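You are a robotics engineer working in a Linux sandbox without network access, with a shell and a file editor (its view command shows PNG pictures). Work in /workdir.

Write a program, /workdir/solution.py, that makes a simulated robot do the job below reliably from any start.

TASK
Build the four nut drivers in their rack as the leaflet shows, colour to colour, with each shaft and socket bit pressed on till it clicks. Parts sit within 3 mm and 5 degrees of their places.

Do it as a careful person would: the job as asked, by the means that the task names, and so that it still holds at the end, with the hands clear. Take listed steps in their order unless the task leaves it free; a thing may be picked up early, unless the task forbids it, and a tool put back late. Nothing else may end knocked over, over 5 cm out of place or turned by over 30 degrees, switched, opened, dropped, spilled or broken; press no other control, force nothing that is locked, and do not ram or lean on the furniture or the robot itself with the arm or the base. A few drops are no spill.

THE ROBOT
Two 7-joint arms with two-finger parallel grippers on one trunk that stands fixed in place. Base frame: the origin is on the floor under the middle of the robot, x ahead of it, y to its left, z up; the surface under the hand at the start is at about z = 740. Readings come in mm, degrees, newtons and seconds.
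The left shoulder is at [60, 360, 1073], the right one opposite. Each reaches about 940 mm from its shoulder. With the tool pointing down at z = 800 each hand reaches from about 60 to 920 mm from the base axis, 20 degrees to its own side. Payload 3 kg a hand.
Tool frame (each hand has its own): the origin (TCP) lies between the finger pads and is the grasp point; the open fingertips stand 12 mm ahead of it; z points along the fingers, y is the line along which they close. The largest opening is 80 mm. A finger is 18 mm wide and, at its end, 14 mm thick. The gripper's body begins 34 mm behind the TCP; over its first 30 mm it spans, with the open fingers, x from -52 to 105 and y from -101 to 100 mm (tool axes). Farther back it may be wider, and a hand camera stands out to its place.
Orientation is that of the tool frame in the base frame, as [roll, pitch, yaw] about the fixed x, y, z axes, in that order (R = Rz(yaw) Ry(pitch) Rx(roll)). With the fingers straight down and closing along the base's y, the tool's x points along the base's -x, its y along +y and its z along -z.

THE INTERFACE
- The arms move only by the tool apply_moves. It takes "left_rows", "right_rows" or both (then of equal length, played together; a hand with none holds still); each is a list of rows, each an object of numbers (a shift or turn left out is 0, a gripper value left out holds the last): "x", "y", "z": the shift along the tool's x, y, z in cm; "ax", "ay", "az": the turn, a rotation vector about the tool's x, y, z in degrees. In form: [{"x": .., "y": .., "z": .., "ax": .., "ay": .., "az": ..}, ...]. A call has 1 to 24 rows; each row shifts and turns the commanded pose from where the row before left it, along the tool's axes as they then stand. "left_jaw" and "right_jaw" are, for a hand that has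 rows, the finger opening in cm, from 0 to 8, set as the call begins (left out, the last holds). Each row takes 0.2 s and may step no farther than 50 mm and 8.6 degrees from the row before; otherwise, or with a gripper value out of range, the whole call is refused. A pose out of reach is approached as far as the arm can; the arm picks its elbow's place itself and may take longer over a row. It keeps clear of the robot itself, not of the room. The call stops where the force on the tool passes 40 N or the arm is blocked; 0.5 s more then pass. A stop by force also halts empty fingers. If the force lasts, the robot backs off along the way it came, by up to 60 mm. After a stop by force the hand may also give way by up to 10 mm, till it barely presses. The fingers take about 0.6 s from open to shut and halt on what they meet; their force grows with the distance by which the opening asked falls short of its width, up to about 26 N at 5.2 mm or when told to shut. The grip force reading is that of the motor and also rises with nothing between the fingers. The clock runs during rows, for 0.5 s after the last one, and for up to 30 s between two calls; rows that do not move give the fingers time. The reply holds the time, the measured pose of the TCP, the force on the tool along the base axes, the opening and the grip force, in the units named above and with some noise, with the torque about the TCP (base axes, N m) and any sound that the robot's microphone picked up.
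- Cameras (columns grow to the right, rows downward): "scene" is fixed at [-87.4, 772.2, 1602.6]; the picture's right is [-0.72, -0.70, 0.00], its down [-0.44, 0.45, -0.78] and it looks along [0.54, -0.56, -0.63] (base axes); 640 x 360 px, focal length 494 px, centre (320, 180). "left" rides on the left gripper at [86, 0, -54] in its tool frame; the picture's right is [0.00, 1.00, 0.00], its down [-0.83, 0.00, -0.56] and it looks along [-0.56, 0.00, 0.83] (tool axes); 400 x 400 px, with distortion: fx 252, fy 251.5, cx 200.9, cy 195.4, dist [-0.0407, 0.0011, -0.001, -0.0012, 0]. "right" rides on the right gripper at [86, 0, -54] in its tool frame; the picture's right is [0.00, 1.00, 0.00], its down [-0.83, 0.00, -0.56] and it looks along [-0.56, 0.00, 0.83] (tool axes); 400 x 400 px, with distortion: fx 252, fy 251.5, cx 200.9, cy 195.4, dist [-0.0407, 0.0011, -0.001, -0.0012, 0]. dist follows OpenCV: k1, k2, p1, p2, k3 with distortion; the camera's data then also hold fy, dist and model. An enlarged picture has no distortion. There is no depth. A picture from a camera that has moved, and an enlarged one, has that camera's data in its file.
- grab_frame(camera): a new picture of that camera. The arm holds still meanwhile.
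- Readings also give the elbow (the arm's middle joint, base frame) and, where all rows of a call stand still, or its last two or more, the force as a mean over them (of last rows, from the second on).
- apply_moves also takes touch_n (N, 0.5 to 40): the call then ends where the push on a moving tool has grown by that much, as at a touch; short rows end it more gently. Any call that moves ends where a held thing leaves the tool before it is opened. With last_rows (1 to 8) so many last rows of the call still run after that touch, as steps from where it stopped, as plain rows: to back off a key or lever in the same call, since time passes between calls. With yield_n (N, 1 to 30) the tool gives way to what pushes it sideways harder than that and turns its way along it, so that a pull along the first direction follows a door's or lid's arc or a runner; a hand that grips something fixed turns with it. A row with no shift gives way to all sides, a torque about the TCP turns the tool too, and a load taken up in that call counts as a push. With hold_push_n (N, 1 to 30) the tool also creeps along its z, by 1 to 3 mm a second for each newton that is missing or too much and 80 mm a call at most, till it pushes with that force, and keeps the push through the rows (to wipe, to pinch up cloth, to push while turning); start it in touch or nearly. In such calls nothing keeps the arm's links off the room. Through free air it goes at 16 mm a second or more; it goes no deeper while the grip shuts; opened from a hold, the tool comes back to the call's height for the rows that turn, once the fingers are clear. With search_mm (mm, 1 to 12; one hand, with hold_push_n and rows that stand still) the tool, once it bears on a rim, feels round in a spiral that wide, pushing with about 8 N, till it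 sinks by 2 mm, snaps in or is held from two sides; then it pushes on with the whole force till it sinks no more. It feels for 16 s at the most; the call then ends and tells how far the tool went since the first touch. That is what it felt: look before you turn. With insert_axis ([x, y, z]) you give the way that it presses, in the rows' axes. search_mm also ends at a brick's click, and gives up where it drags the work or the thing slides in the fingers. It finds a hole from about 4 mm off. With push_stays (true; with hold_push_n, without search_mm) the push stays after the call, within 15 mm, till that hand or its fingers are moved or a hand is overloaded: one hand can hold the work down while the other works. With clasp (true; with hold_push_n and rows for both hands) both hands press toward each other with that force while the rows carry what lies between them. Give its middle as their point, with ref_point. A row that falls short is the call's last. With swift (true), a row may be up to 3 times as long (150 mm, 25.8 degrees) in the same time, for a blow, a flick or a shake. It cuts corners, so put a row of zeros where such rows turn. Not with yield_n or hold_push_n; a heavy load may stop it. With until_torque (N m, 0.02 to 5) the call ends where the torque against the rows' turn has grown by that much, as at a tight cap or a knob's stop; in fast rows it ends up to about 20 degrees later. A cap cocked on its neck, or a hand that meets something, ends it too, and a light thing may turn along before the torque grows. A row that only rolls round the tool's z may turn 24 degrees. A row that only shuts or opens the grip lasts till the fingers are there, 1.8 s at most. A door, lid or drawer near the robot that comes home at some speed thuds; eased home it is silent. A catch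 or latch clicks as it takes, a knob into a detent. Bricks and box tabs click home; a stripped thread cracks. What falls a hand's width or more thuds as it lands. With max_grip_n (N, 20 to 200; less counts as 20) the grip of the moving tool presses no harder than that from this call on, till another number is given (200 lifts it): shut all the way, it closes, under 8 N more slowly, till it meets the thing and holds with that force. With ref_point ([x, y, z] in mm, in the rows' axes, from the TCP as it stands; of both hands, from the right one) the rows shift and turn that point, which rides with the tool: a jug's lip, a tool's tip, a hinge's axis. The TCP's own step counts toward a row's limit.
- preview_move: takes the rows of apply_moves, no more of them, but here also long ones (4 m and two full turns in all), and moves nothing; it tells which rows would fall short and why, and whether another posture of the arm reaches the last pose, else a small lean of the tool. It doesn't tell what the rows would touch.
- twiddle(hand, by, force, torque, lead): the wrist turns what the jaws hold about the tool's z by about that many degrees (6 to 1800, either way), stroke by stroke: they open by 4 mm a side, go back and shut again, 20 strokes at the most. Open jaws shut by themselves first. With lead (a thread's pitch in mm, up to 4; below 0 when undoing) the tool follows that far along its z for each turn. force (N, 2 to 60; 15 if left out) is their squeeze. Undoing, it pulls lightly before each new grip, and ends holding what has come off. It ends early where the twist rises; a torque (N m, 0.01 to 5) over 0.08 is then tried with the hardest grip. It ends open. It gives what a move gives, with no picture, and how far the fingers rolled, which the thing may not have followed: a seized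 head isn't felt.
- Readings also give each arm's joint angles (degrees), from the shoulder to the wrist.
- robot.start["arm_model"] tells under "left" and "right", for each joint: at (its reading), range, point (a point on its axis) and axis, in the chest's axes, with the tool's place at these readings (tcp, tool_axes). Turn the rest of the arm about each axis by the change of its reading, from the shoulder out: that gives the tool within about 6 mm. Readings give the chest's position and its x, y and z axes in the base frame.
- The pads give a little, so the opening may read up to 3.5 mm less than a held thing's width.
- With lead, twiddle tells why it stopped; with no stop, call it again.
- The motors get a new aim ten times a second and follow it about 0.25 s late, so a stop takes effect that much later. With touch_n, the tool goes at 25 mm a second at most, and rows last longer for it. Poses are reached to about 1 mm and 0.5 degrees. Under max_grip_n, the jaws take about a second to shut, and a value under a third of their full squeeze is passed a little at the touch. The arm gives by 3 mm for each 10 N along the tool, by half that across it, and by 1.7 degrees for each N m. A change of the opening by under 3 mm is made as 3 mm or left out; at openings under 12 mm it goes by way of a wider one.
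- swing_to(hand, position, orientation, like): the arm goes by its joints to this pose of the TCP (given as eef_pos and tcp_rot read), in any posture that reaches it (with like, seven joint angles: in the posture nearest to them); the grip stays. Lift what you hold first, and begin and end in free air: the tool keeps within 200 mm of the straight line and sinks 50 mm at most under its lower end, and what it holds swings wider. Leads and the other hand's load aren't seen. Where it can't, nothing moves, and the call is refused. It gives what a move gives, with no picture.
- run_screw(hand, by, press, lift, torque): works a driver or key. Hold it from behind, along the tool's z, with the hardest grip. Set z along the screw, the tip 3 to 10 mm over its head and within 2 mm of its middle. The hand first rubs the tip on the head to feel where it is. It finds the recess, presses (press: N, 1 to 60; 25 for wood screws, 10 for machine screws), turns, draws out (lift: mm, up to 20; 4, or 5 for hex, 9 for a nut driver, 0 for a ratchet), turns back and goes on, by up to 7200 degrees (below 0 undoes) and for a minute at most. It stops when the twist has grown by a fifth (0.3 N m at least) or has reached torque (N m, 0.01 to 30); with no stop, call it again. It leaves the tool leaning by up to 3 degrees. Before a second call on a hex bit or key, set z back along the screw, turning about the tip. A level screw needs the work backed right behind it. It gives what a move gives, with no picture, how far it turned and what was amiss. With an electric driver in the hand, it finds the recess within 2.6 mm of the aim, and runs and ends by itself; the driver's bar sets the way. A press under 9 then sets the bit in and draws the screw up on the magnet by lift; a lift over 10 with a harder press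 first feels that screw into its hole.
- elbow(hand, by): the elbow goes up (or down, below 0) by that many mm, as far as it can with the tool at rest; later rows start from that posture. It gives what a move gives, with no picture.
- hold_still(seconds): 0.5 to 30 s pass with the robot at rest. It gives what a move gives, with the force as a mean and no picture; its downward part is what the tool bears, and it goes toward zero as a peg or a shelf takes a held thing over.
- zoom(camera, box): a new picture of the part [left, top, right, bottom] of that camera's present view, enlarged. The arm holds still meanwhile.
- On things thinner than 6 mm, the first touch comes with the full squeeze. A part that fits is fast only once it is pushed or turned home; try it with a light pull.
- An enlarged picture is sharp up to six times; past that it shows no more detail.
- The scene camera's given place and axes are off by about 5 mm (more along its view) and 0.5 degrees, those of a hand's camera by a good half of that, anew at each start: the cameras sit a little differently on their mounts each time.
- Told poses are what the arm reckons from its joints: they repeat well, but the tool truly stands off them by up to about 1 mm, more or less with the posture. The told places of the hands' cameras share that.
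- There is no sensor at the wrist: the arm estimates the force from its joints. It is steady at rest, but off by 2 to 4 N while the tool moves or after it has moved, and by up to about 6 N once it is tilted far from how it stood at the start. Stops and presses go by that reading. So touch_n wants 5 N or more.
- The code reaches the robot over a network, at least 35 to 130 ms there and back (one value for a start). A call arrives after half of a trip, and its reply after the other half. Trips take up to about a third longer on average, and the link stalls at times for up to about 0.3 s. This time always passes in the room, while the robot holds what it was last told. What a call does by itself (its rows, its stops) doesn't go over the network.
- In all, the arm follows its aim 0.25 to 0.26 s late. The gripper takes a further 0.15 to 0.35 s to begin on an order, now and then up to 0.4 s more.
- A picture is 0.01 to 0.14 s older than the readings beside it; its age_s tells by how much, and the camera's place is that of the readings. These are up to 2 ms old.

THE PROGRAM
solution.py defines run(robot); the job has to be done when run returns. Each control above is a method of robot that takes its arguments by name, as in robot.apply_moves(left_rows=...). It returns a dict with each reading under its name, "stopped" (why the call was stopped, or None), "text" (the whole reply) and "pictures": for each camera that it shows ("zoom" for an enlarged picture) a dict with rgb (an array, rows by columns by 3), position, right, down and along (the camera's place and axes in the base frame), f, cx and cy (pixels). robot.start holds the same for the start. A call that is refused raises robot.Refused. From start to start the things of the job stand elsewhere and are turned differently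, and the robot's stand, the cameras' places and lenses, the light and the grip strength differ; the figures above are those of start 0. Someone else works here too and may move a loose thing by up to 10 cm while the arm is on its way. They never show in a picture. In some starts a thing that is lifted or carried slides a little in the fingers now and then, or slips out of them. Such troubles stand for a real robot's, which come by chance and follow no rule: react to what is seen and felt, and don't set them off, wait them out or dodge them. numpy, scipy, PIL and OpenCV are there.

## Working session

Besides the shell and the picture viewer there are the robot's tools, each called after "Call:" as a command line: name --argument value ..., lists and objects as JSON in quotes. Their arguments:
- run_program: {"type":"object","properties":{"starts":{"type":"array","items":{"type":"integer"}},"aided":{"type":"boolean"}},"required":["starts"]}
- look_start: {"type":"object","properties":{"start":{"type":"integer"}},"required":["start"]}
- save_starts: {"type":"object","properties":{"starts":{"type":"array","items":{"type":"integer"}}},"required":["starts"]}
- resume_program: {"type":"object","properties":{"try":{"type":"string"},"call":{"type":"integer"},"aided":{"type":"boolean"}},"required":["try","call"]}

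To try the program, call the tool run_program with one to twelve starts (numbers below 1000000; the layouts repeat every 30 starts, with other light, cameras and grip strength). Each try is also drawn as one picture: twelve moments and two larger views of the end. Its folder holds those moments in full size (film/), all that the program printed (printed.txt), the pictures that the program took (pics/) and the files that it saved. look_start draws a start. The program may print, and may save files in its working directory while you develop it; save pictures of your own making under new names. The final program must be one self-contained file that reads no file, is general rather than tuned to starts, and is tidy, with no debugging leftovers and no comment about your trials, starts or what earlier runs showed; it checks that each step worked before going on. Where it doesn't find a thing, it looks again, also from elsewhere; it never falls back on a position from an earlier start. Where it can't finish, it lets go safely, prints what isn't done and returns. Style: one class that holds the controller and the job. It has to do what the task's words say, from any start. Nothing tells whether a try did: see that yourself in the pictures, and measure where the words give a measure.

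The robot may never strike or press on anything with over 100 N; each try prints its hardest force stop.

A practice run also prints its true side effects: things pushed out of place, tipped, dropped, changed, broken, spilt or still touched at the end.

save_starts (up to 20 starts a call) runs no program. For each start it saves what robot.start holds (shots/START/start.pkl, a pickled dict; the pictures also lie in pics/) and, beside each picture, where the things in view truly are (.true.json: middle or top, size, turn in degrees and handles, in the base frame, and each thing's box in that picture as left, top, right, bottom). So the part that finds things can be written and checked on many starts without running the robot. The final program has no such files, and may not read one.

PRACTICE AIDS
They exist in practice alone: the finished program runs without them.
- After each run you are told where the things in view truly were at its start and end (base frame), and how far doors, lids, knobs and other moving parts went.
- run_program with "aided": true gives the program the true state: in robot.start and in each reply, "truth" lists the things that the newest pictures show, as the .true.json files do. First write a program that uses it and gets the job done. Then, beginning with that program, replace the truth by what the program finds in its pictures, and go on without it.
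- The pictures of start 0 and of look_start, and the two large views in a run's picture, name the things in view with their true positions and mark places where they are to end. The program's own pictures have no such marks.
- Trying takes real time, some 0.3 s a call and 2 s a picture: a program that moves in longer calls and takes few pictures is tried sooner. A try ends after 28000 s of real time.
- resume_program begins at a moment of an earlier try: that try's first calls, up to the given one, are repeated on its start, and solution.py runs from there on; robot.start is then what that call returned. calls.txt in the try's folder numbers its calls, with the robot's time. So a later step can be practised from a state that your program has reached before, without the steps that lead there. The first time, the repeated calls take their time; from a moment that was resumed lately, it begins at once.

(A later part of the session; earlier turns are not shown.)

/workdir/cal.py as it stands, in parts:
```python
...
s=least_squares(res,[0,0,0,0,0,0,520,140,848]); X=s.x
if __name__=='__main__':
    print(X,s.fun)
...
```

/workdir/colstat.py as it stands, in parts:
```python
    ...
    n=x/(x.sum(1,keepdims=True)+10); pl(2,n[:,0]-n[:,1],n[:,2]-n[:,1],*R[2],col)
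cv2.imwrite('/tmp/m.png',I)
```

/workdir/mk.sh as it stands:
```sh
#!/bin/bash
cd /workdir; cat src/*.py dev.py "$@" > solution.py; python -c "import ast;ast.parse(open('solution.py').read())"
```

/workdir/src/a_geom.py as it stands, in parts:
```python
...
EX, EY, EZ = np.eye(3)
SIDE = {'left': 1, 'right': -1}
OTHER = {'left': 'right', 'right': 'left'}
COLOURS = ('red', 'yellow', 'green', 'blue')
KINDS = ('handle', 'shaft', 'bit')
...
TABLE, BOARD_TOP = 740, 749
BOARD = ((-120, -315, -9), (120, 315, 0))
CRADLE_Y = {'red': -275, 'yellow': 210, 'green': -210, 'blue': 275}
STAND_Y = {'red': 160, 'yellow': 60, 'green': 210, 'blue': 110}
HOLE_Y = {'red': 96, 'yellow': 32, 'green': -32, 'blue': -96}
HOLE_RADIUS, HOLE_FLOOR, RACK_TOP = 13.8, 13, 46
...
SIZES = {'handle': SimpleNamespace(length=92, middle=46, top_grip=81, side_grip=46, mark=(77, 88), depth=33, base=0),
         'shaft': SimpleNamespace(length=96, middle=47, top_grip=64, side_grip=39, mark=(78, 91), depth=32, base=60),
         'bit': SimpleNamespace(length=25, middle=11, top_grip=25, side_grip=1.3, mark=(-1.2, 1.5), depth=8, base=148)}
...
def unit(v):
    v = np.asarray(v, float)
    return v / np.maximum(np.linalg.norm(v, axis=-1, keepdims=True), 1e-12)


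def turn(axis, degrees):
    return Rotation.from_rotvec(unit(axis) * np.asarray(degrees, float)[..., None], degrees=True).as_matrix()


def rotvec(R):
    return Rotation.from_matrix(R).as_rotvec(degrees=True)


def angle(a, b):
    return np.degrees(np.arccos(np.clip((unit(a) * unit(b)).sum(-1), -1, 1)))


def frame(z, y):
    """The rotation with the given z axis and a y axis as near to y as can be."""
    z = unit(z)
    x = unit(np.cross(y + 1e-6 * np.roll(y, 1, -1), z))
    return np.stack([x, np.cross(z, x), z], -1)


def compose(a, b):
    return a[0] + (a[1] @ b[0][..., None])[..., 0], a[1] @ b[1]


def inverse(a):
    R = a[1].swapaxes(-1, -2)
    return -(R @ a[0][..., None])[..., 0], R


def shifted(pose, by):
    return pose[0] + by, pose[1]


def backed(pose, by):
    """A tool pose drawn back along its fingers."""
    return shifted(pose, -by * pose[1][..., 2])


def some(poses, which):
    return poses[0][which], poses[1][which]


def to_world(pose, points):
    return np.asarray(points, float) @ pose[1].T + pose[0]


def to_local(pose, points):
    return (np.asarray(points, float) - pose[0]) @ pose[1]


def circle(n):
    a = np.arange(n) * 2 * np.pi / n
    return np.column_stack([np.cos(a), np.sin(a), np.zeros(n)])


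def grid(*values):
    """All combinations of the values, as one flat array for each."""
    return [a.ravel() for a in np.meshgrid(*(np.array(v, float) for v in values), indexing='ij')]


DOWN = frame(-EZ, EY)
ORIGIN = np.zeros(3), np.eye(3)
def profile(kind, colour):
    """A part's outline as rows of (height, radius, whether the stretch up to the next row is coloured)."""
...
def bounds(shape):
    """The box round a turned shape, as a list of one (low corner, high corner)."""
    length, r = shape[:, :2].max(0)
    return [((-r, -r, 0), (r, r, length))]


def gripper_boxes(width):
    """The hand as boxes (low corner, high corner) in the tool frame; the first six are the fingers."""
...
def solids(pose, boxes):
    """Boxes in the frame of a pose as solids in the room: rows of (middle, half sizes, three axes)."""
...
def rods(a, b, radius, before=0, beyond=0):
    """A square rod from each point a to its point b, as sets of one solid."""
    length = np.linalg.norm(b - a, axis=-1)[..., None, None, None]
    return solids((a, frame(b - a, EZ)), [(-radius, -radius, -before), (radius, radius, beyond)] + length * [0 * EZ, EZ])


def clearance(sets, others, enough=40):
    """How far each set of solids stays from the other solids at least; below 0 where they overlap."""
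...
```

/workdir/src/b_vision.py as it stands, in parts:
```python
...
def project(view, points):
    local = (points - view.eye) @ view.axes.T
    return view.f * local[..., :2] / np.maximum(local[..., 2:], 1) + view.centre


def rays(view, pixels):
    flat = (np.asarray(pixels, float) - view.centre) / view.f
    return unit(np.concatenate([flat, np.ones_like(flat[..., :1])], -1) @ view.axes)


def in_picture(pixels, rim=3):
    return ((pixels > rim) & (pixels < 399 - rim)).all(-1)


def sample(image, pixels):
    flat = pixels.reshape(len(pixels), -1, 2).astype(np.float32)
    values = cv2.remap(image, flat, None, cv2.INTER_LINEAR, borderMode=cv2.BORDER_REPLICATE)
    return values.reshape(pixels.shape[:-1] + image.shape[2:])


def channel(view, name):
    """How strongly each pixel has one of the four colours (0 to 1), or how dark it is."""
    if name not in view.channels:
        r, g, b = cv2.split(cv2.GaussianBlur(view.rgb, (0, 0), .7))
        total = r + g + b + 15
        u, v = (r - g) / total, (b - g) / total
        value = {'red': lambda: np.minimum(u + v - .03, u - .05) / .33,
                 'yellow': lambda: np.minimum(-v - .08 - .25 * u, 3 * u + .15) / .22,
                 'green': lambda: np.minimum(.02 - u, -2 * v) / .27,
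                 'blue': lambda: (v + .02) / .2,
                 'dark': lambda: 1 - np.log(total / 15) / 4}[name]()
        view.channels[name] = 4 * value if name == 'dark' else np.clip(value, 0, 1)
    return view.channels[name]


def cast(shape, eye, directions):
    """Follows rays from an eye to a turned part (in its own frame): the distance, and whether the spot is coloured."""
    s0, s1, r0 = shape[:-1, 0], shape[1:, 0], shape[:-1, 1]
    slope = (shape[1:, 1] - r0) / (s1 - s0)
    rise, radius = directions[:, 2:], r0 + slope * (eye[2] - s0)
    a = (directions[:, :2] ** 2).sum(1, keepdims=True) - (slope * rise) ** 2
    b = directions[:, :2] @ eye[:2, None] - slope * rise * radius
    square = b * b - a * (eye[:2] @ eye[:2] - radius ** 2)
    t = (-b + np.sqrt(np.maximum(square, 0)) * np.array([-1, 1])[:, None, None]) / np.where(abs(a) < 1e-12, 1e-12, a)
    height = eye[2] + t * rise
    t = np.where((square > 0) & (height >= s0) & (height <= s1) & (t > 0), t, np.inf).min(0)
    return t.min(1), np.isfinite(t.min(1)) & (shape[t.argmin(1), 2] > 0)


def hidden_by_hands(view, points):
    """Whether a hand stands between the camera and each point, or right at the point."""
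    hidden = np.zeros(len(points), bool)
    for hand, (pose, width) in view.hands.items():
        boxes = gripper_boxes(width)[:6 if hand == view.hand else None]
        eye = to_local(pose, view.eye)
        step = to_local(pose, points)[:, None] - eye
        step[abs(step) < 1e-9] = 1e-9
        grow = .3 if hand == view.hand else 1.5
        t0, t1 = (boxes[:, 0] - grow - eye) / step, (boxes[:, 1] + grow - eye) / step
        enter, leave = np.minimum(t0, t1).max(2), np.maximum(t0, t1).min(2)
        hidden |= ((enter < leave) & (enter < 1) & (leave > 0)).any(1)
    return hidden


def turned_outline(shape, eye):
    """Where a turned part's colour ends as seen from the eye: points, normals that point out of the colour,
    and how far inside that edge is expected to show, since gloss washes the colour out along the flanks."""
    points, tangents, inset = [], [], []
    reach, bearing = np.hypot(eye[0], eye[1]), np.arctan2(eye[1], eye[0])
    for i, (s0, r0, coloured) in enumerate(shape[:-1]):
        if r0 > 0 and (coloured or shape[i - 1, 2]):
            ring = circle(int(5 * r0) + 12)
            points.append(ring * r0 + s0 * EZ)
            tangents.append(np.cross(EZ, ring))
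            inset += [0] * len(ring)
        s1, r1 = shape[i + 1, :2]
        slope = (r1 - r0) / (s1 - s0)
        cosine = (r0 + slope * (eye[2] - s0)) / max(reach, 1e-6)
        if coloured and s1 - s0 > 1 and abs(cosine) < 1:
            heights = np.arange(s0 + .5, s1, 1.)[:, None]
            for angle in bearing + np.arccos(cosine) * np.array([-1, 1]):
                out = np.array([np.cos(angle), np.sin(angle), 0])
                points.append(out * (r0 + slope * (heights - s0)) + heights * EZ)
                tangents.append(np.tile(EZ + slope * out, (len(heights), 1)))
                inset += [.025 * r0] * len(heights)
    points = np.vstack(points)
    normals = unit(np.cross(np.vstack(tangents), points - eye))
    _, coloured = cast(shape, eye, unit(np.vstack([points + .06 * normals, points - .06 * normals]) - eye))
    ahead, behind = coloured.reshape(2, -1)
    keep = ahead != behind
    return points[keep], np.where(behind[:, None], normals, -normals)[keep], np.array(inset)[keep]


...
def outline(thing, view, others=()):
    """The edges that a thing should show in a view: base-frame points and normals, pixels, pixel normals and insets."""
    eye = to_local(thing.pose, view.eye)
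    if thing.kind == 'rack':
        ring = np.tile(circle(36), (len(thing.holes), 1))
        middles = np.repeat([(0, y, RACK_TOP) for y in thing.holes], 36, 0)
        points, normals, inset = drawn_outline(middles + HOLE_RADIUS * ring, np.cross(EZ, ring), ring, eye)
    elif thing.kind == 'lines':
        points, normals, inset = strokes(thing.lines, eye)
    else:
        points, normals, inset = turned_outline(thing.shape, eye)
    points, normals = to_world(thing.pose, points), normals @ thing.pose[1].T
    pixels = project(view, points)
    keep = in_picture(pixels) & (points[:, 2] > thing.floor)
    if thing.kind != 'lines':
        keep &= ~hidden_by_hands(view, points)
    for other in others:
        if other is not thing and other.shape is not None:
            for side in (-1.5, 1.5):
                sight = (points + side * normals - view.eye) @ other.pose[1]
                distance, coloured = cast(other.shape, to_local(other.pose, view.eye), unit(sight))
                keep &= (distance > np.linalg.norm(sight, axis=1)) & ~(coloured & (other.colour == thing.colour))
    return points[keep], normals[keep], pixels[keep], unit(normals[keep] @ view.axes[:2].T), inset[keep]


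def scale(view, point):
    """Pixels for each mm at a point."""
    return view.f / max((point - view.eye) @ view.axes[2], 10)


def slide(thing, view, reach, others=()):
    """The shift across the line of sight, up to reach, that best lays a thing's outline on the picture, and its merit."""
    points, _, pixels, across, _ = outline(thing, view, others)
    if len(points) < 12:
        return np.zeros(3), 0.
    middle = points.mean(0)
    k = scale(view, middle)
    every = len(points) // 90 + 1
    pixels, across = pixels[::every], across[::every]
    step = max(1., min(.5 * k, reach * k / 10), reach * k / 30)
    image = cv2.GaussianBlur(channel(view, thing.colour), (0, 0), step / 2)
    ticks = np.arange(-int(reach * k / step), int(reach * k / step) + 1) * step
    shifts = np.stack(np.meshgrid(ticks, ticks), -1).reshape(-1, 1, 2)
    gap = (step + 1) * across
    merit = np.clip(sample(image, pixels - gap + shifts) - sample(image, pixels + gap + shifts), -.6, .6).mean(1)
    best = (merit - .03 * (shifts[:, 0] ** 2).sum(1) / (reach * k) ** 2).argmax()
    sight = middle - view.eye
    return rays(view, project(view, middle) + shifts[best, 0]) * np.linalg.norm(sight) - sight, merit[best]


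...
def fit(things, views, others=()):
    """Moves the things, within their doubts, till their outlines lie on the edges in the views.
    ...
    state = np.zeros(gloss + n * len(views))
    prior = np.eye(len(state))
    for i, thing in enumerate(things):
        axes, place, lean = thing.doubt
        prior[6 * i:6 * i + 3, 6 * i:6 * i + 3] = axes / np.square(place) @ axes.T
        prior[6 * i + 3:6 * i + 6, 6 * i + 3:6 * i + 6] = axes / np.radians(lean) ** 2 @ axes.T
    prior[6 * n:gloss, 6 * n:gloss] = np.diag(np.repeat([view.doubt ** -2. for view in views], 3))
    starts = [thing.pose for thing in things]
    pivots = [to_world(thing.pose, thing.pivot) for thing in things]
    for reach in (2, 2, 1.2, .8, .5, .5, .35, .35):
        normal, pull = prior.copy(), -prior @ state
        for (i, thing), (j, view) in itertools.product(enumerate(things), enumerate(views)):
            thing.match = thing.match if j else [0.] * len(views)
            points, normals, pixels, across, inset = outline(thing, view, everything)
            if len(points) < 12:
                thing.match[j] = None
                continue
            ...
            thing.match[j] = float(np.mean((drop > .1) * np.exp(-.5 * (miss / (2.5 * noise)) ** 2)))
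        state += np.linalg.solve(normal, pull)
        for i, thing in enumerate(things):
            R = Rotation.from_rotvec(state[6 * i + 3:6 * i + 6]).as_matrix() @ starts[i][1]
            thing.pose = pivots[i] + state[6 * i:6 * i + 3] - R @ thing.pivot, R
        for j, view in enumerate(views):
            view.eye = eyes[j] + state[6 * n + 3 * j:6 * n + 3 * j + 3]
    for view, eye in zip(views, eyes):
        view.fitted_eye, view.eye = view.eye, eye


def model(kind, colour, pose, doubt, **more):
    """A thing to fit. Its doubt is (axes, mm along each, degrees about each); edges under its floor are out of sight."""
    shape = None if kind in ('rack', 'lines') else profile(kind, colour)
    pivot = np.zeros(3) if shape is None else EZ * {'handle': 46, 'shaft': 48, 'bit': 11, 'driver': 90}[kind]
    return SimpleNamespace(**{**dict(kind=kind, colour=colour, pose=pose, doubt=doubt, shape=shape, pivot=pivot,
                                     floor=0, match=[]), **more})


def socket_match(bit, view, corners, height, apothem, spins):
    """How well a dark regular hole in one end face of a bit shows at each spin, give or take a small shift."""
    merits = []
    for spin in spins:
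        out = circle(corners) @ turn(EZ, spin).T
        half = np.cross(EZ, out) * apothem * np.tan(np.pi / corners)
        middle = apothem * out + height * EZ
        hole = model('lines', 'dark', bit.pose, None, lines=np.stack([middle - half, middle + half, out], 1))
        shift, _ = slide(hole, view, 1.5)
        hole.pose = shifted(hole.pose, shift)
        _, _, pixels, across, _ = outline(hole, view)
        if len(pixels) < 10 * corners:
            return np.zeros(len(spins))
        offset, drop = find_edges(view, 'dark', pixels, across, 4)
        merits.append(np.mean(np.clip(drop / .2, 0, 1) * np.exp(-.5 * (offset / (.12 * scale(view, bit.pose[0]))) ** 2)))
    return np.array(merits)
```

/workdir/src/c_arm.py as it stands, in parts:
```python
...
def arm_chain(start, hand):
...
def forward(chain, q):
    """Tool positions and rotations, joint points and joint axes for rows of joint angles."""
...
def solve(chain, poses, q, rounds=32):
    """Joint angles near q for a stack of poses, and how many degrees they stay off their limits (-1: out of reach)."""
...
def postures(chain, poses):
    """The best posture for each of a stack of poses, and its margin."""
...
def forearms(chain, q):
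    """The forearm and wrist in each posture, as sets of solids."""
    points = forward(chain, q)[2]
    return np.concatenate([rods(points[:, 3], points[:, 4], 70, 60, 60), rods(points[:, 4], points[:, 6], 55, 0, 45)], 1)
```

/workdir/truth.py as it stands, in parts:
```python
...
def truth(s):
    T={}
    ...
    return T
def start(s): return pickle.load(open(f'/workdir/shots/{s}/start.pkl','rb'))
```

```bash
cd /workdir; python - <<'E'
import re
s=open('src/b_vision.py').read()
old=s[s.index('def hidden_by_hands'):s.index('def turned_outline')]
new='''def hidden(view, points):
    """Whether one of the view's screens (the hands, the rack, the stand) stands before each point, or round it."""
    middles, halves, axes = view.screens[:, 0], view.screens[:, 1], view.screens[:, 2:]
    eye = np.einsum('nij,nj->ni', axes, view.eye - middles)
    step = np.einsum('nij,pj->pni', axes, points - view.eye) + 1e-9
    t0, t1 = (-halves - eye) / step, (halves - eye) / step
    enter, leave = np.minimum(t0, t1).max(2), np.maximum(t0, t1).min(2)
    return ((enter < leave) & (enter < 1) & (leave > 0)).any(1)


'''
s=s.replace(old,new)
s=s.replace('''    keep = in_picture(pixels) & (points[:, 2] > thing.floor)
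    if thing.kind != 'lines':
        keep &= ~hidden_by_hands(view, points)
''','''    keep = in_picture(pixels)
    if thing.kind != 'lines':
        keep &= ~hidden(view, points)
''')
s=s.replace('''            for angle in bearing + np.arccos(cosine) * np.array([-1, 1]):
                out = np.array([np.cos(angle), np.sin(angle), 0])''','''            for flank in bearing + np.arccos(cosine) * np.array([-1, 1]):
                out = np.array([np.cos(flank), np.sin(flank), 0])''')
old=s[s.index('def channel'):s.index('def cast')]
new='''def channel(view, name):
    """How strongly each pixel has one of the four colours or is pale like paper (0 to 1), or how dark it is."""
    if name not in view.channels:
        r, g, b = cv2.split(cv2.GaussianBlur(view.rgb, (0, 0), .7))
        total = r + g + b + 15
        u, v = (r - g) / total, (b - g) / total
        value = {'red': lambda: np.minimum(u + v - .03, u - .05) / .33,
                 'yellow': lambda: np.minimum(-v - .08 - .25 * u, 3 * u + .15) / .22,
                 'green': lambda: np.minimum(.02 - u, -2 * v) / .27,
                 'blue': lambda: (v + .02) / .2,
                 'pale': lambda: np.minimum(1 - abs(u) / .15, total / 300),
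                 'dark': lambda: 1 - np.log(total / 15) / 4}[name]()
        view.channels[name] = 4 * value if name == 'dark' else np.clip(value, 0, 1)
    return view.channels[name]


'''
s=s.replace(old,new)
old=s[s.index('def model'):s.index('def socket_match')]
new='''def model(kind, colour, pose=None, doubt=None, **more):
    """A thing to fit. Its doubt is (axes, mm along each, degrees about each)."""
    shape = None if kind in ('rack', 'lines') else profile(kind, colour)
    pivot = EZ * (SIZES[kind].middle if kind in SIZES else 90 if kind == 'driver' else 0)
    return SimpleNamespace(kind=kind, colour=colour, pose=pose, doubt=doubt, shape=shape, pivot=pivot, match=[], **more)


def middle(thing):
    return to_world(thing.pose, thing.pivot)


def ends(thing):
    return to_world(thing.pose, np.outer(thing.shape[[0, -1], 0], EZ))


def posed(thing, at, axis):
    """The pose that puts the middle of a part at a point, with its z along the axis."""
    R = frame(axis, np.cross(axis, EZ) + .01 * EY)
    return at - R @ thing.pivot, R


def quality(thing):
    """The mean match over the views that could show a thing."""
    return np.mean([match for match in thing.match if match is not None] or [0.])


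def marks_at_top(part, views):
    """How much more a part's surface changes where its top and base differ than it would if it lay the other way round."""
    size, changes = SIZES[part.kind], np.zeros(2)
    heights, ring = np.linspace(*size.mark, 8)[:, None, None], circle(36)
    for view in views:
        facing = ring[ring @ unit(to_local(part.pose, view.eye) - part.pivot) > .45]
        radius = .9 * np.interp(size.middle * 2 - size.mark[0], *part.shape[:, :2].T)
        strips = [to_world(part.pose, radius * facing + h * EZ) for h in (heights, 2 * size.middle - heights)]
        if len(facing) and all(in_picture(project(view, s)).all() and hidden(view, s.reshape(-1, 3)).mean() < .2 for s in strips):
            light = np.log(cv2.GaussianBlur(view.rgb, (0, 0), .8) + 15)
            changes += [abs(np.diff(sample(light, project(view, s)), axis=0)).mean() for s in strips]
    return (changes[0] - changes[1]) / (changes.sum() + 1e-6)


def lay_out(marks, views, near, spans):
    """The level pose within spans (x, y, yaw) of a point that best puts marks (channel, points, weight) on the views."""
    best = np.array([*near[:2], 0.])
    for spans, steps in ((spans, (7, 7, 3)), ((8, 8, 4), (1.5, 1.5, .5))):
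        xs, ys, yaws = (b + step * np.arange(-(span // step), span // step + 1) for b, span, step in zip(best, spans, steps))
        x, y = grid(xs, ys)
        places = np.column_stack([x, y, np.full(len(x), near[2])])[:, None]
        merit = np.zeros((len(yaws), len(x)))
        for (i, yaw), view, (name, points, weight) in itertools.product(enumerate(yaws), views, marks):
            pixels = project(view, places + np.array(points) @ turn(EZ, yaw).T)
            merit[i] += weight * (sample(channel(view, name), pixels) * in_picture(pixels)).mean(1)
        i, k = np.unravel_index(merit.argmax(), merit.shape)
        best = np.array([x[k], y[k], yaws[i]])
    return (places[k, 0], turn(EZ, yaws[i])), merit.max()


def blobs(view, colour, known):
    """The patches of a colour outside the known solids: each with its line of sight, long axis and angular size."""
    mask = (channel(view, colour) > .4).astype(np.uint8)
    signs = np.column_stack(grid(*[(-1, 1)] * 3))
    for solid in known:
        corners = solid[0] + signs * solid[1] @ solid[2:]
        if ((corners - view.eye) @ view.axes[2]).min() > 10:
            cv2.fillConvexPoly(mask, cv2.convexHull(project(view, corners).round().astype(np.int32)), 0)
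    gap = int(3 * scale(view, view.eye + 250 * view.axes[2])) | 1
    count, labels = cv2.connectedComponents(cv2.morphologyEx(mask, cv2.MORPH_CLOSE, np.ones((gap, gap), np.uint8)))
    found = []
    for k in range(1, count):
        pixels = np.argwhere(labels == k)[:, ::-1]
        if len(pixels) > 8:
            spread, axes = np.linalg.eigh(np.cov(pixels.T))
            sight = rays(view, pixels.mean(0) + np.outer([0, 1], axes[:, 1]))
            shrink = (sight[0] @ view.axes[2]) ** 1.5 / view.f
            found.append(SimpleNamespace(eye=view.eye, sight=sight[0], along=unit(sight[1] - sight[0]),
                                         size=np.sqrt(12 * abs(spread)) * shrink))
    return found


def at_height(blob, z):
    return blob.eye + blob.sight * (z - blob.eye[2]) / min(blob.sight[2], -.05)


def crossing(points, directions):
    """The point nearest to some lines."""
    across = np.eye(3) - directions[:, :, None] * directions[:, None]
    return np.linalg.solve(across.sum(0), np.einsum('nij,nj->i', across, points))


'''
s=s.replace(old,new)
s=s.replace('''    middle = points.mean(0)
    k = scale(view, middle)''','''    centre = points.mean(0)
    k = scale(view, centre)''').replace('''    sight = middle - view.eye
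    return rays(view, project(view, middle) +''','''    sight = centre - view.eye
    return rays(view, project(view, centre) +''').replace("pivots = [to_world(thing.pose, thing.pivot) for thing in things]","pivots = [middle(thing) for thing in things]")
s=s.replace('''        middle = apothem * out + height * EZ
        hole = model('lines', 'dark', bit.pose, None, lines=np.stack([middle - half, middle + half, out], 1))''','''        side = apothem * out + height * EZ
        hole = model('lines', 'dark', bit.pose, lines=np.stack([side - half, side + half, out], 1))''')
open('src/b_vision.py','w').write(s)
E
cat > src/d_base.py <<'E'


class Setback(Exception):
    """A step did not work out."""


class Builder:
    """Drives the two arms and does the job."""

    def __init__(self, robot):
        self.robot, self.now = robot, dict(robot.start)
        self.aim = {hand: self.pose(hand) for hand in SIDE}
        self.chain = {hand: arm_chain(robot.start, hand) for hand in SIDE}
        self.lens = {}
        for hand in SIDE:
            picture = robot.start['pictures'][hand]
            camera = np.array(picture['position']), np.column_stack([picture[k] for k in ('right', 'down', 'along')])
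            self.lens[hand] = SimpleNamespace(mount=compose(inverse(self.pose(hand)), camera), f=picture['f'],
                                              centre=np.array([picture['cx'], picture['cy']]), trim=np.zeros(3))
        self.sounds = ''
        self.board = self.rack = None
        self.clutter = np.zeros((0, 5, 3))
        self.held = {hand: None for hand in SIDE}
        # A part's state is 'unseen', 'loose', 'held' or 'seated'.
        self.parts = {(kind, colour): model(kind, colour, state='unseen') for kind in KINDS for colour in COLOURS}

    # ------------------------------------------------------------ readings and plain moves

    def pose(self, hand):
        return (np.array(self.now[hand + '_eef_pos'], float),
                Rotation.from_euler('xyz', self.now[hand + '_tcp_rot'], degrees=True).as_matrix())

    def width(self, hand):
        return self.now[hand + '_width']

    def joints(self, hand):
        return np.radians([self.now[hand + '_joint angles']])

    def play(self, hand, rows, **options):
        """One call of apply_moves. Returns why it was stopped, or None; notices a part that has left the fingers."""
        reply = self.robot.apply_moves(**{hand + '_rows': rows}, **options)
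        self.now.update(reply)
        self.sounds += str(reply.get('heard') or '')
        for holder, hold in self.held.items():
            if hold and self.width(holder) < 5:
                self.held[holder], self.aim[hand] = None, self.pose(hand)
                hold.part.pose, hold.part.state = compose(self.pose(holder), hold.grip), 'unseen'
                raise Setback('it slipped out of the fingers')
        return reply['stopped']

    def drive(self, hand, *poses, step=45., pause=0, **options):
        """Moves straight through the poses, step mm a row at most. Returns why it was stopped, or None."""
        rows, path = [], [self.aim[hand]]
        for p, R in list(poses) + [(poses or path)[-1]] * pause:
            p0, R0 = path[-1]
            swing = rotvec(R0.T @ R)
            n = int(max(np.linalg.norm(p - p0) / step, np.linalg.norm(swing) / 8.5)) + 1
            for k in range(1, n + 1):
                shift = path[-1][1].T @ (p - p0) / n / 10
                rows.append(dict(zip(('x', 'y', 'z', 'ax', 'ay', 'az'), map(float, (*shift, *swing / n)))))
                path.append((p0 + (p - p0) * k / n, R0 @ turn(swing, np.linalg.norm(swing) * k / n)))
        pressing = 'hold_push_n' in options
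        for first in range(0, len(rows), 24):
            stopped = self.play(hand, rows[first:first + 24], **options)
            (p, R), (at, Rat) = path[min(first + 24, len(rows))], self.pose(hand)
            if not (stopped or pressing) and (np.linalg.norm(at - p) > 8 or np.linalg.norm(rotvec(R.T @ Rat)) > 5):
                stopped = 'the arm fell short'
            if stopped:
                break
        # The rows count from the commanded pose, which the readings follow only loosely.
        if stopped or pressing or np.linalg.norm(at - p) > 3:
            self.aim[hand] = at, Rat
        else:
            gain, twist = .3 + .4 * min(1, np.linalg.norm(p - path[0][0]) / 200), rotvec(R.T @ Rat)
            self.aim[hand] = p + gain * (at - p), R @ turn(twist, .25 * np.linalg.norm(twist))
        return stopped

    def move(self, hand, *poses, **options):
        """A drive that has to arrive."""
        stopped = self.drive(hand, *poses, **options)
        if stopped:
            raise Setback(f'the {hand} hand was stopped: {stopped}')

    def settle(self, hand, pose, within=.5):
        """Goes to a nearby pose, again and again till the hand reads close to it."""
        for _ in range(5):
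            self.move(hand, pose, step=12)
            if np.linalg.norm((self.pose(hand)[0] - pose[0])[:2]) < within:
                return

    def draw_back(self, hand, by):
        self.move(hand, backed(self.aim[hand], min(by, 12)), step=6)
        if by > 12:
            self.move(hand, backed(self.aim[hand], by - 12), step=20)

    def jaws(self, hand, opening):
        if abs(self.width(hand) - opening) > 1.5:
            self.play(hand, [{'x': 0.}], **{hand + '_jaw': float(np.clip(opening, 0, 80)) / 10})

    # ------------------------------------------------------------ cameras

    def view(self, hand, picture):
        rgb, centre = picture['rgb'], np.array([picture['cx'], picture['cy']], float)
        if picture.get('dist') is not None:
            told, plain = (np.array([[picture['f'], 0, centre[0]], [0, fy, centre[1]], [0, 0, 1]])
                           for fy in (picture.get('fy', picture['f']), picture['f']))
            rgb = cv2.undistort(rgb, told, np.array(picture['dist'], float), None, plain)
        grown = np.array([-1, 1])[:, None]
        screens = [solids(self.pose(hand), gripper_boxes(self.width(hand))[:6] + .3 * grown),
                   solids(self.pose(OTHER[hand]), gripper_boxes(self.width(OTHER[hand])) + 1.5 * grown)]
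        if self.rack:
            screens += [solids(self.rack, [((-22, -128, 0), (22, 128, RACK_TOP - 2))]), solids(self.board, [STAND])]
        return SimpleNamespace(rgb=rgb.astype(np.float32), f=picture['f'], centre=centre, channels={}, doubt=.4,
                               eye=picture['position'] + self.pose(hand)[1] @ self.lens[hand].trim,
                               axes=np.array([picture[k] for k in ('right', 'down', 'along')]), screens=np.concatenate(screens))

    def glance(self, hand):
        return self.view(hand, self.robot.grab_frame(camera=hand)['pictures'][hand])

    def close_up(self, hand, points, rim):
        """An enlarged picture that holds the points with rim mm around them."""
        lens, points = self.lens[hand], np.atleast_2d(points)
        eye, R = compose(self.pose(hand), lens.mount)
        camera = SimpleNamespace(eye=eye, axes=R.T, f=lens.f, centre=lens.centre)
        pixels = project(camera, points)
        low, high = pixels.min(0), pixels.max(0)
        size = int(np.clip((high - low).max() + 2 * rim * scale(camera, points.mean(0)), 64, 400))
        left, top = np.clip((low + high - size) / 2, 0, 400 - size).astype(int).tolist()
        return self.view(hand, self.robot.zoom(camera=hand, box=[left, top, left + size, top + size])['pictures']['zoom'])

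    def calibrate(self, hand):
        """Finds how the camera sits off its told place, from where it sees the open hand's own black pads."""
        pose, spots, sights = self.pose(hand), [], []
        for side in (-1, 1):
            lines = np.array([[(6.4, 9.7, 11.7), (8.7, 9, -5.3), EY], [(8.7, 7.8, -5.4), (-8.5, 7.8, -5.3), EY],
                              [(6.4, 9.6, 11.6), (6.4, 0, 11.6), EZ], [(-8.5, 7.8, -5.2), (-8.5, 0, -5.2), -EZ]])
            lines[:, :2, 1] += self.width(hand) / 2
            pad = model('lines', 'dark', pose, (pose[1], (4, 4, 4), (.01, .01, .01)), lines=lines * (1, side, 1))
            view = self.close_up(hand, to_world(pose, pad.lines[:, 0]), 7)
            pad.pose = shifted(pose, slide(pad, view, 6)[0])
            fit([pad], [view])
            if quality(pad) < .5:
                return False
            spots.append(pad.lines[0, 1])
            sights.append(unit(to_world(pad.pose, spots[-1]) - view.eye) @ pose[1])
        change = crossing(np.array(spots), np.array(sights)) - to_local(pose, view.eye)
        if np.linalg.norm(change) < 9:
            self.lens[hand].trim += change
        return np.linalg.norm(change) < 9
E
cat > src/e_room.py <<'E'

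    # ------------------------------------------------------------ the room, and ways through it

    def ground(self):
        table = solids(ORIGIN, [((0, -1500, TABLE - 100), (2000, 1500, TABLE))])
        return np.concatenate([table, solids(self.board, [BOARD])]) if self.board else table

    def seat(self, part):
        """Where the base of a part belongs."""
        return to_world(self.rack, (0, HOLE_Y[part.colour], HOLE_FLOOR + SIZES[part.kind].base))

    def things(self, without=(), finished=False):
        """All that stands on the table, as solids; if finished, as it will stand once the handles and shafts are in."""
        found = [self.clutter]
        if self.rack:
            pegs = [((-83, y - 3, 0), (-77, y + 3, 6)) for y in PEG_Y]
            ribs = [((x, y - 15, 0), (x + 11, y + 15, 9)) for y in CRADLE_Y.values() for x in (-7, 58)]
            found += [solids(self.board, [STAND] + pegs + ribs), solids(self.rack, RACK)]
        for part in self.parts.values():
            if any(part is other for other in without):
                continue
            if finished and (part.kind != 'bit' or part.state != 'loose'):
                found.append(solids((self.seat(part), self.rack[1]), bounds(part.shape)))
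            elif part.state in ('loose', 'seated'):
                found.append(solids(part.pose, bounds(part.shape)))
        return np.concatenate(found)

    def hand_solids(self, hand, poses, width=None):
        """A hand and what it holds, at one pose or a stack of them."""
        sets = [solids(poses, gripper_boxes(self.width(hand) if width is None else width))]
        if self.held[hand]:
            sets.append(solids(compose(poses, self.held[hand].grip), bounds(self.held[hand].part.shape)))
        return np.concatenate(sets, -3)

    def arm_solids(self, hand):
        return np.concatenate([self.hand_solids(hand, self.pose(hand)), forearms(self.chain[hand], self.joints(hand))[0]])

    def room(self, hand):
        """Everything that a hand has to stay clear of."""
        return np.concatenate([self.ground(), self.things(), self.arm_solids(OTHER[hand])])

    def ease(self, hand, poses, merit, room, most=60):
        """The merits of poses, less what their postures lack; only the most promising are tried, the rest get -inf."""
        tried = np.argsort(-merit)[:min(most, np.isfinite(merit).sum())]
        result = np.full(len(merit), -np.inf)
        if len(tried):
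            q, margin = postures(self.chain[hand], some(poses, tried))
            fine = (margin > 4) & (clearance(forearms(self.chain[hand], q), room, 10) > 5)
            result[tried[fine]] = (merit[tried] - np.maximum(0, 25 - margin) / 4)[fine]
        return result

    def route(self, hand, goal):
        """The lowest clear way to a pose: up, over and down, with the wrist turning the way that its joints allow."""
        chain, room, (p0, R0), q0 = self.chain[hand], self.room(hand), self.aim[hand], self.joints(hand)
        q1 = postures(chain, some(goal, None))[0]
        best, top = (-np.inf, None), max(p0[2], goal[0][2])
        for lift, inward in [(None, 0)] + [(lift, inward) for inward in (0, 110) for lift in (0, 35, 75, 130, 200)]:
            a, b = (p if lift is None else np.array([p[0] - inward, p[1], top + lift]) for p in (p0, goal[0]))
            counts = [int(np.linalg.norm(v) / 38) + 1 for v in (a - p0, b - a, goal[0] - b)]
            counts[1] = max(counts[1], int(np.degrees(abs(q1 - q0)).max() / 6) + 1)
            # Each corner comes twice, so that the arm has the time to reach it.
            t = np.concatenate([np.linspace(k, k + 1, n + 1) for k, n in enumerate(counts)])
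            p = np.column_stack([np.interp(t, range(4), column) for column in np.array([p0, a, b, goal[0]]).T])
            q = q0 + (q1 - q0) * np.clip(t - 1, 0, 1)[:, None]
            R = np.where((t <= 1)[:, None, None], R0, np.where((t >= 2)[:, None, None], goal[1], forward(chain, q)[1]))
            q, margin = solve(chain, (p, R), q, 16)
            gaps = np.minimum(clearance(self.hand_solids(hand, (p, R)), room), clearance(forearms(chain, q), room) + 12)
            needed = np.where(t < 1, min(gaps[0], 5) - 1, np.where(t > 2, min(gaps[-1], 5) - 1, 22))
            slack = min((gaps - needed).min(), 0 if margin[t > 1].min() > 0 else -100)
            if slack > best[0]:
                best = slack, (p, R)
            if slack >= 0:
                break
        if best[0] < -14:
            raise Setback(f'the {hand} hand has no clear way')
        return best[1]

    def travel(self, hand, goal):
        if np.linalg.norm(self.pose(hand)[0] - goal[0]) > 2 or np.linalg.norm(rotvec(self.pose(hand)[1].T @ goal[1])) > 1:
            self.move(hand, *zip(*self.route(hand, goal)))

    def park(self, hand):
        self.travel(hand, (np.array([380, 370 * SIDE[hand], 1050.]), DOWN))

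    def vantage(self, hand, target, elevations, distances, liking, room=None):
        """The best tool pose for looking at a target, and its merit; liking rates the lines of sight."""
        room = self.room(hand) if room is None else room
        heading, elevation, distance = grid(range(0, 360, 15), elevations, distances)
        level = turn(EZ, heading)
        sight = level[..., 0] * np.cos(np.radians(elevation))[:, None] - EZ * np.sin(np.radians(elevation))[:, None]
        eye = target - sight * distance[:, None]
        poses = compose((eye, frame(sight, level[..., 1])), inverse(self.lens[hand].mount))
        gaps = clearance(self.hand_solids(hand, poses, 80), room)
        in_sight = clearance(rods(eye, target - 25 * sight, 1), np.concatenate([self.things(), self.arm_solids(OTHER[hand])]), 12)
        merit = liking(sight) + gaps / 10 + np.clip(in_sight, -4, 12) / 2 - abs(distance - distances[0]) / 25
        merit = self.ease(hand, poses, np.where(gaps > 18, merit, -np.inf), room, 120)
        return some(poses, merit.argmax()), merit.max()

    def look_at(self, target, elevations, distances, liking, hand=None):
        """Takes a free hand's camera to where it sees the target, and returns that hand."""
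        nearer = 'left' if target[1] > 0 else 'right'
        for hand in [hand] if hand else [h for h in (nearer, OTHER[nearer]) if not self.held[h]]:
            if not self.held[OTHER[hand]] and abs(self.pose(OTHER[hand])[0][1] - target[1]) < 330:
                self.park(OTHER[hand])
            pose, merit = self.vantage(hand, target, elevations, distances, liking)
            if np.isfinite(merit):
                self.jaws(hand, 80)
                self.travel(hand, pose)
                return hand
        raise Setback('there is no place to look from')

    def look_down(self, target, distance):
        return self.look_at(target, (78, 68, 55), (distance, distance + 50), lambda sight: 4 * unit(sight[:, :2])[:, 0] - 20 * sight[:, 2])
E
python - <<'E'
s=open('/workdir/src/a_geom.py').read()
s=s.replace("BOARD = ((-120, -315, -9), (120, 315, 0))\n","BOARD = (-120, -315, -9), (120, 315, 0)\nSTAND = (-94, 38, 0), (-66, 232, 35)\nRACK = ((-22, -128, 0), (22, 128, 46)), ((-42, -140, 0), (42, 140, 3))\nPEG_Y = -60, -110, -160, -210\n")
open('/workdir/src/a_geom.py','w').write(s)
E
cat > src/f_find.py <<'E'

    # ------------------------------------------------------------ finding things

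    def find_board(self):
        """Finds the board by the pattern of its handles and shafts; returns the views."""
        marks, views = [], []
        for colour in COLOURS:
            y = CRADLE_Y[colour]
            marks += [(colour, [(x, y + dy, 13) for x in (-10, 25, 60) for dy in (-8, 8)], 1),
                      (colour, [(x, y + dy, 13) for x in (-10, 60) for dy in (-22, 22)] + [(-28, y, 13), (88, y, 13)], -1),
                      (colour, [(-80, STAND_Y[colour], z) for z in (45, 60)], .4)]
        for x, y in ((540, 170), (700, 280), (400, 280)):
            views += [self.glance(self.look_down(np.array([x, y * side, TABLE]), 470)) for side in SIDE.values()]
            self.board, merit = lay_out(marks, views, (560, 0, BOARD_TOP), (240, 280, 36))
            self.log('board', self.board, merit)
            if merit > 2:
                return views
        self.board = None
        raise Setback('the board is not to be seen')

    def find_rack(self):
        """Finds the rack by its colour patches, then places it exactly by its holes and by the handles in them."""
        near = self.rack[0] if self.rack else to_world(self.board, (45, 0, 0))
        marks = []
        for colour, y in HOLE_Y.items():
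            marks += [(colour, [(-31, y + dy, 3) for dy in (-14, 0, 14)], 1), (colour, [(-31, y + dy, 3) for dy in (-26, 26)], -1),
                      ('dark', [(0, y, RACK_TOP)], .3), ('dark', [(0, y + dy, RACK_TOP) for dy in (-22, 22)], -.3)]
        for distance in (300, 390):
            hand = self.look_down(near, distance)
            views = [self.glance(hand)]
            pose, _ = lay_out(marks, views, near, (110, 110, 36))
            seated = [part for part in self.parts.values() if part.kind == 'handle' and part.state == 'seated']
            rack = model('rack', 'dark', pose, (np.eye(3), (4, 4, .1), (.05, .05, 2)), holes=list(HOLE_Y.values()))
            self.rack = pose
            close = self.close_up(hand, to_world(pose, [(0, y, RACK_TOP) for y in rack.holes]), 25)
            rack.pose = shifted(pose, self.level_shift(rack, close, 8))
            fit([rack], [close], seated)
            self.log('rack', rack.pose, rack.match)
            if quality(rack) > .4:
                self.rack = rack.pose
                return views
        raise Setback('the rack is not to be seen')

    @staticmethod
    def level_shift(thing, view, reach):
        """The level shift that lays a thing on its picture."""
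        shift, sight = slide(thing, view, reach)[0], middle(thing) - view.eye
        return shift - sight * shift[2] / sight[2]

    def find_clutter(self, views):
        """Notes the leaflet behind the board, and any large coloured thing beside it, as solids."""
        lean = turn(EY, 25)
        marks = [('pale', [lean @ (0, y, 6) for y in range(-200, 201, 25)], 1), ('pale', [(-7, y, 0) for y in range(-200, 201, 25)], -1),
                 ('pale', [lean @ (0, y, z) for y in (-203, 203) for z in (10, 30, 50)], .5),
                 ('pale', [lean @ (0, y, z) for y in (-218, 218) for z in (10, 30, 50)], -.5)]
        foot, merit = lay_out(marks, views, to_world(self.board, (220, 0, TABLE - BOARD_TOP)), (100, 220, 30))
        self.log('leaflet', foot, merit)
        self.clutter = np.concatenate([solids((foot[0], foot[1] @ lean), [((-4, -218, -5), (10, 218, 305))]),
                                       solids(foot, [((60, -218, 0), (200, 218, 120))])])
        x, y = grid(range(-200, 361, 40), range(-560, 561, 40))
        cells = to_world(self.board, np.column_stack([x, y, 0 * x])[(abs(x) > 140) | (abs(y) > 335)])
        points = cells[:, None] + np.column_stack(grid((-15, -5, 5, 15), (-15, -5, 5, 15), [10]))
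        shares = [((sample(channel(view, colour), project(view, points)) > .4) & in_picture(project(view, points))).mean(1)
                  for view in views for colour in COLOURS]
        cells = cells[np.max(shares, 0) > .6]
        self.clutter = np.concatenate([self.clutter, solids((cells, np.eye(3)), [((-25, -25, -10), (25, 25, 55))])[:, 0]])

    def survey(self):
        for hand in SIDE:
            self.jaws(hand, 80)
            self.move(hand, shifted(self.aim[hand], EZ * max(0, 1080 - self.aim[hand][0][2])))
        for hand in SIDE:
            self.park(hand)
            if not self.calibrate(hand):
                self.move(hand, (self.aim[hand][0] + (60, -80 * SIDE[hand], 0), turn(EY, 20) @ DOWN))
                self.calibrate(hand)
        views, pairs = self.find_board(), []
        for side in SIDE.values():
            places = {('handle', c): ((30, y, 13), EX) for c, y in CRADLE_Y.items() if y * side > 0}
            places.update({('shaft', c): ((-80, y, 50), EZ) for c, y in STAND_Y.items() if side > 0})
            hand = self.look_down(to_world(self.board, (0, 210 * side, 0)), 360)
            views.append(self.glance(hand))
            close = self.close_up(hand, to_world(self.board, [place for place, _ in places.values()]), 60)
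            for key, (place, axis) in places.items():
                part = self.parts[key]
                part.pose = posed(part, to_world(self.board, place), self.board[1] @ axis)
                if self.refit(part, close, 10):
                    part.state = 'loose'
                    pairs.append((place, middle(part)))
        self.log('pairs', pairs)
        if len(pairs) > 3:
            own, seen = (np.array(points) * (1, 1, 0) for points in zip(*pairs))
            R = Rotation.align_vectors(np.vstack([seen - seen.mean(0), EZ]), np.vstack([own - own.mean(0), EZ]))[0].as_matrix()
            self.board = seen.mean(0) - R @ own.mean(0) + BOARD_TOP * EZ, R
        views += self.find_rack()
        self.find_clutter(views)
        for part in self.parts.values():
            if part.state == 'unseen':
                self.search(part, views[::-1])

    def refit(self, part, view, reach):
        """Places a part that rests at a known height by one view; tells whether it is there."""
        before = part.pose
        part.pose = shifted(before, self.level_shift(part, view, reach))
        part.doubt = np.eye(3), (2, 2, .3), (.7, .7, 6)
        fit([part], [view], self.standing())
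        self.log('refit', part, before)
        if quality(part) < .5:
            part.pose = before
        return quality(part) >= .5

    def standing(self):
        return [part for part in self.parts.values() if part.state in ('loose', 'seated')]

    def strays(self, view, colour):
        """The patches of a colour in a view that nothing known accounts for."""
        grown = np.array([-3, 3])[:, None]
        known = [solids(part.pose, bounds(part.shape) + grown) for part in self.standing() if part.colour == colour]
        y = HOLE_Y[colour]
        patches = solids(self.rack, [((-42, y - 21, 1), (-20, y + 21, 4)), ((-23, y - 21, 0), (-20, y + 21, RACK_TOP))])
        return blobs(view, colour, np.concatenate(known + [patches, self.clutter]))

    def search(self, part, views=()):
        """Looks for a part in the given views, then all over the table, beginning where it was last."""
        last = self.board[0] if part.pose is None else middle(part) * (1, 1, 0) + BOARD_TOP * EZ
        places = to_world(self.board, np.column_stack(grid((-100, 130), (-330, -110, 110, 330), [0])))
        places = [last] + sorted(places, key=lambda place: np.linalg.norm(place - last))
        usual = {'handle': (26, 80), 'shaft': (12, 30), 'bit': (15, 17)}[part.kind]
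        tried = []
        for source in list(views) + places:
            try:
                view = source if isinstance(source, SimpleNamespace) else self.glance(self.look_down(source, 330))
                ranked = []
                for blob in self.strays(view, part.colour):
                    spot = at_height(blob, BOARD_TOP + 8)
                    size = blob.size * np.linalg.norm(spot - blob.eye)
                    if 4 < size[0] < 40 and 7 < size[1] < 120 and np.linalg.norm(spot - self.board[0]) < 560:
                        ranked.append((abs(np.log(size / usual)).sum(), len(ranked), spot, blob))
                self.log('strays', part, [(r[0], r[2]) for r in ranked])
                for _, _, spot, blob in sorted(ranked)[:3]:
                    if part.state == 'unseen' and all(np.linalg.norm(spot - old) > 15 for old in tried):
                        tried.append(spot)
                        self.identify(part.colour, blob)
            except Setback as why:
                self.log('setback', why)
            if part.state != 'unseen':
                return
        raise Setback('it is nowhere to be seen')

    def identify(self, colour, blob):
        """Looks at a patch of colour from two sides, and notes which part it is and how it lies."""
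        views, seen, hand = [], [], None
        for liking in (lambda sight: unit(sight[:, :2])[:, 0] - 25 * sight[:, 2],
                       lambda sight: np.minimum(angle(sight, blob.sight), 42) / 2 - 5 * sight[:, 2] + sight[:, 0]):
            spot = at_height(blob, BOARD_TOP + 8)
            hand = self.look_at(spot, (85, 72, 60, 48), (200, 250, 310), liking, hand)
            rim = 22 + .8 * blob.size[1] * np.linalg.norm(spot - blob.eye)
            views.append(self.close_up(hand, [at_height(blob, z) for z in (TABLE, TABLE + 70)], rim))
            found = [other for other in self.strays(views[-1], colour) if other.size[0] * 250 > 4]
            if not found:
                return
            blob = min(found, key=lambda other: abs(np.log(other.size.prod() * np.sum((spot - other.eye) ** 2)
                                                           / (blob.size.prod() * np.sum((spot - blob.eye) ** 2))))
                       + np.linalg.norm(np.cross(spot - other.eye, other.sight)) / 20)
            seen.append(blob)
        centre = crossing(np.array([b.eye for b in seen]), np.array([b.sight for b in seen]))
        planes = [np.cross(b.sight, b.along) for b in seen]
        axes = [unit(np.cross(*planes)), EZ, *turn(EZ, range(0, 180, 30)) @ unit(np.cross(planes[0], EZ))]
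        guesses = []
        for kind in KINDS:
            if self.parts[kind, colour].state in ('unseen', 'loose'):
                for axis in axes + ([-axis for axis in axes[:3]] if kind == 'handle' else []):
                    guess = model(kind, colour, None, (np.eye(3), (5, 5, 5), (20, 20, 20)))
                    guess.pose = posed(guess, centre, axis)
                    for view in views:
                        view.doubt = .8
                        guess.pose = shifted(guess.pose, slide(guess, view, 6)[0])
                    fit([guess], views)
                    guesses.append(guess)
        best = max(guesses, key=quality)
        self.log('identify', best, [(g.kind[0], round(quality(g), 2)) for g in guesses], marks_at_top(best, views))
        if quality(best) < .55:
            return
        at, axis = middle(best), best.pose[1][:, 2]
        if marks_at_top(best, views) < 0:
            axis = -axis
        on_board = (abs(to_local(self.board, at)[:2]) < BOARD[1][:2]).all()
        rest = (BOARD_TOP if on_board else TABLE) + best.shape[:, 1].max()
        if abs(at[2] - rest) < 3 and abs(axis[2]) < .14:
            at, axis = np.array([*at[:2], rest]), unit(axis * (1, 1, 0))
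            best.doubt = np.eye(3), (2, 2, .05), (.1, .1, 5)
        best.pose = posed(best, at, axis)
        fit([best], views)
        part = self.parts[best.kind, colour]
        part.pose, part.state = posed(part, middle(best), best.pose[1][:, 2]), 'loose'
        self.log('found', part)
E
cat > dev.py <<'E'


# ======== development harness
import pickle, json, time, sys, copy, traceback
np.set_printoptions(precision=2, suppress=True, linewidth=220)
class Tap:
    def __init__(s, robot):
        s.r = robot; s.Refused = robot.Refused; s.start = dict(robot.start); s.n = 0; s.truth = {}
        s.take(robot.start)
    def take(s, r):
        for t in r.get('truth') or (): s.truth[t['name']] = t
    def __getattr__(s, k):
        f = getattr(s.r, k)
        def g(**kw):
            s.n += 1; r = f(**kw); s.take(r)
            return r
        return g
def fmt(x):
    if isinstance(x, SimpleNamespace) and hasattr(x, 'kind'):
        return '<%s %s %s %s ax %s m %s>' % (x.colour, x.kind, getattr(x, 'state', ''), None if x.pose is None else middle(x), None if x.pose is None else x.pose[1][:, 2], [None if m is None else round(m, 2) for m in x.match])
    if isinstance(x, tuple) and len(x) == 2 and getattr(x[1], 'shape', 0) == (3, 3):
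        return '(%s %s)' % (x[0], Rotation.from_matrix(x[1]).as_euler('xyz', degrees=True).round(1))
    if isinstance(x, (list, tuple)): return '[' + ' '.join(fmt(v) for v in x) + ']'
    if isinstance(x, (float, np.floating)): return '%.2f' % x
    return str(x)
class Dev(Builder):
    def __init__(s, robot):
        super().__init__(Tap(robot)); s.nv = 0
    def view(s, hand, picture):
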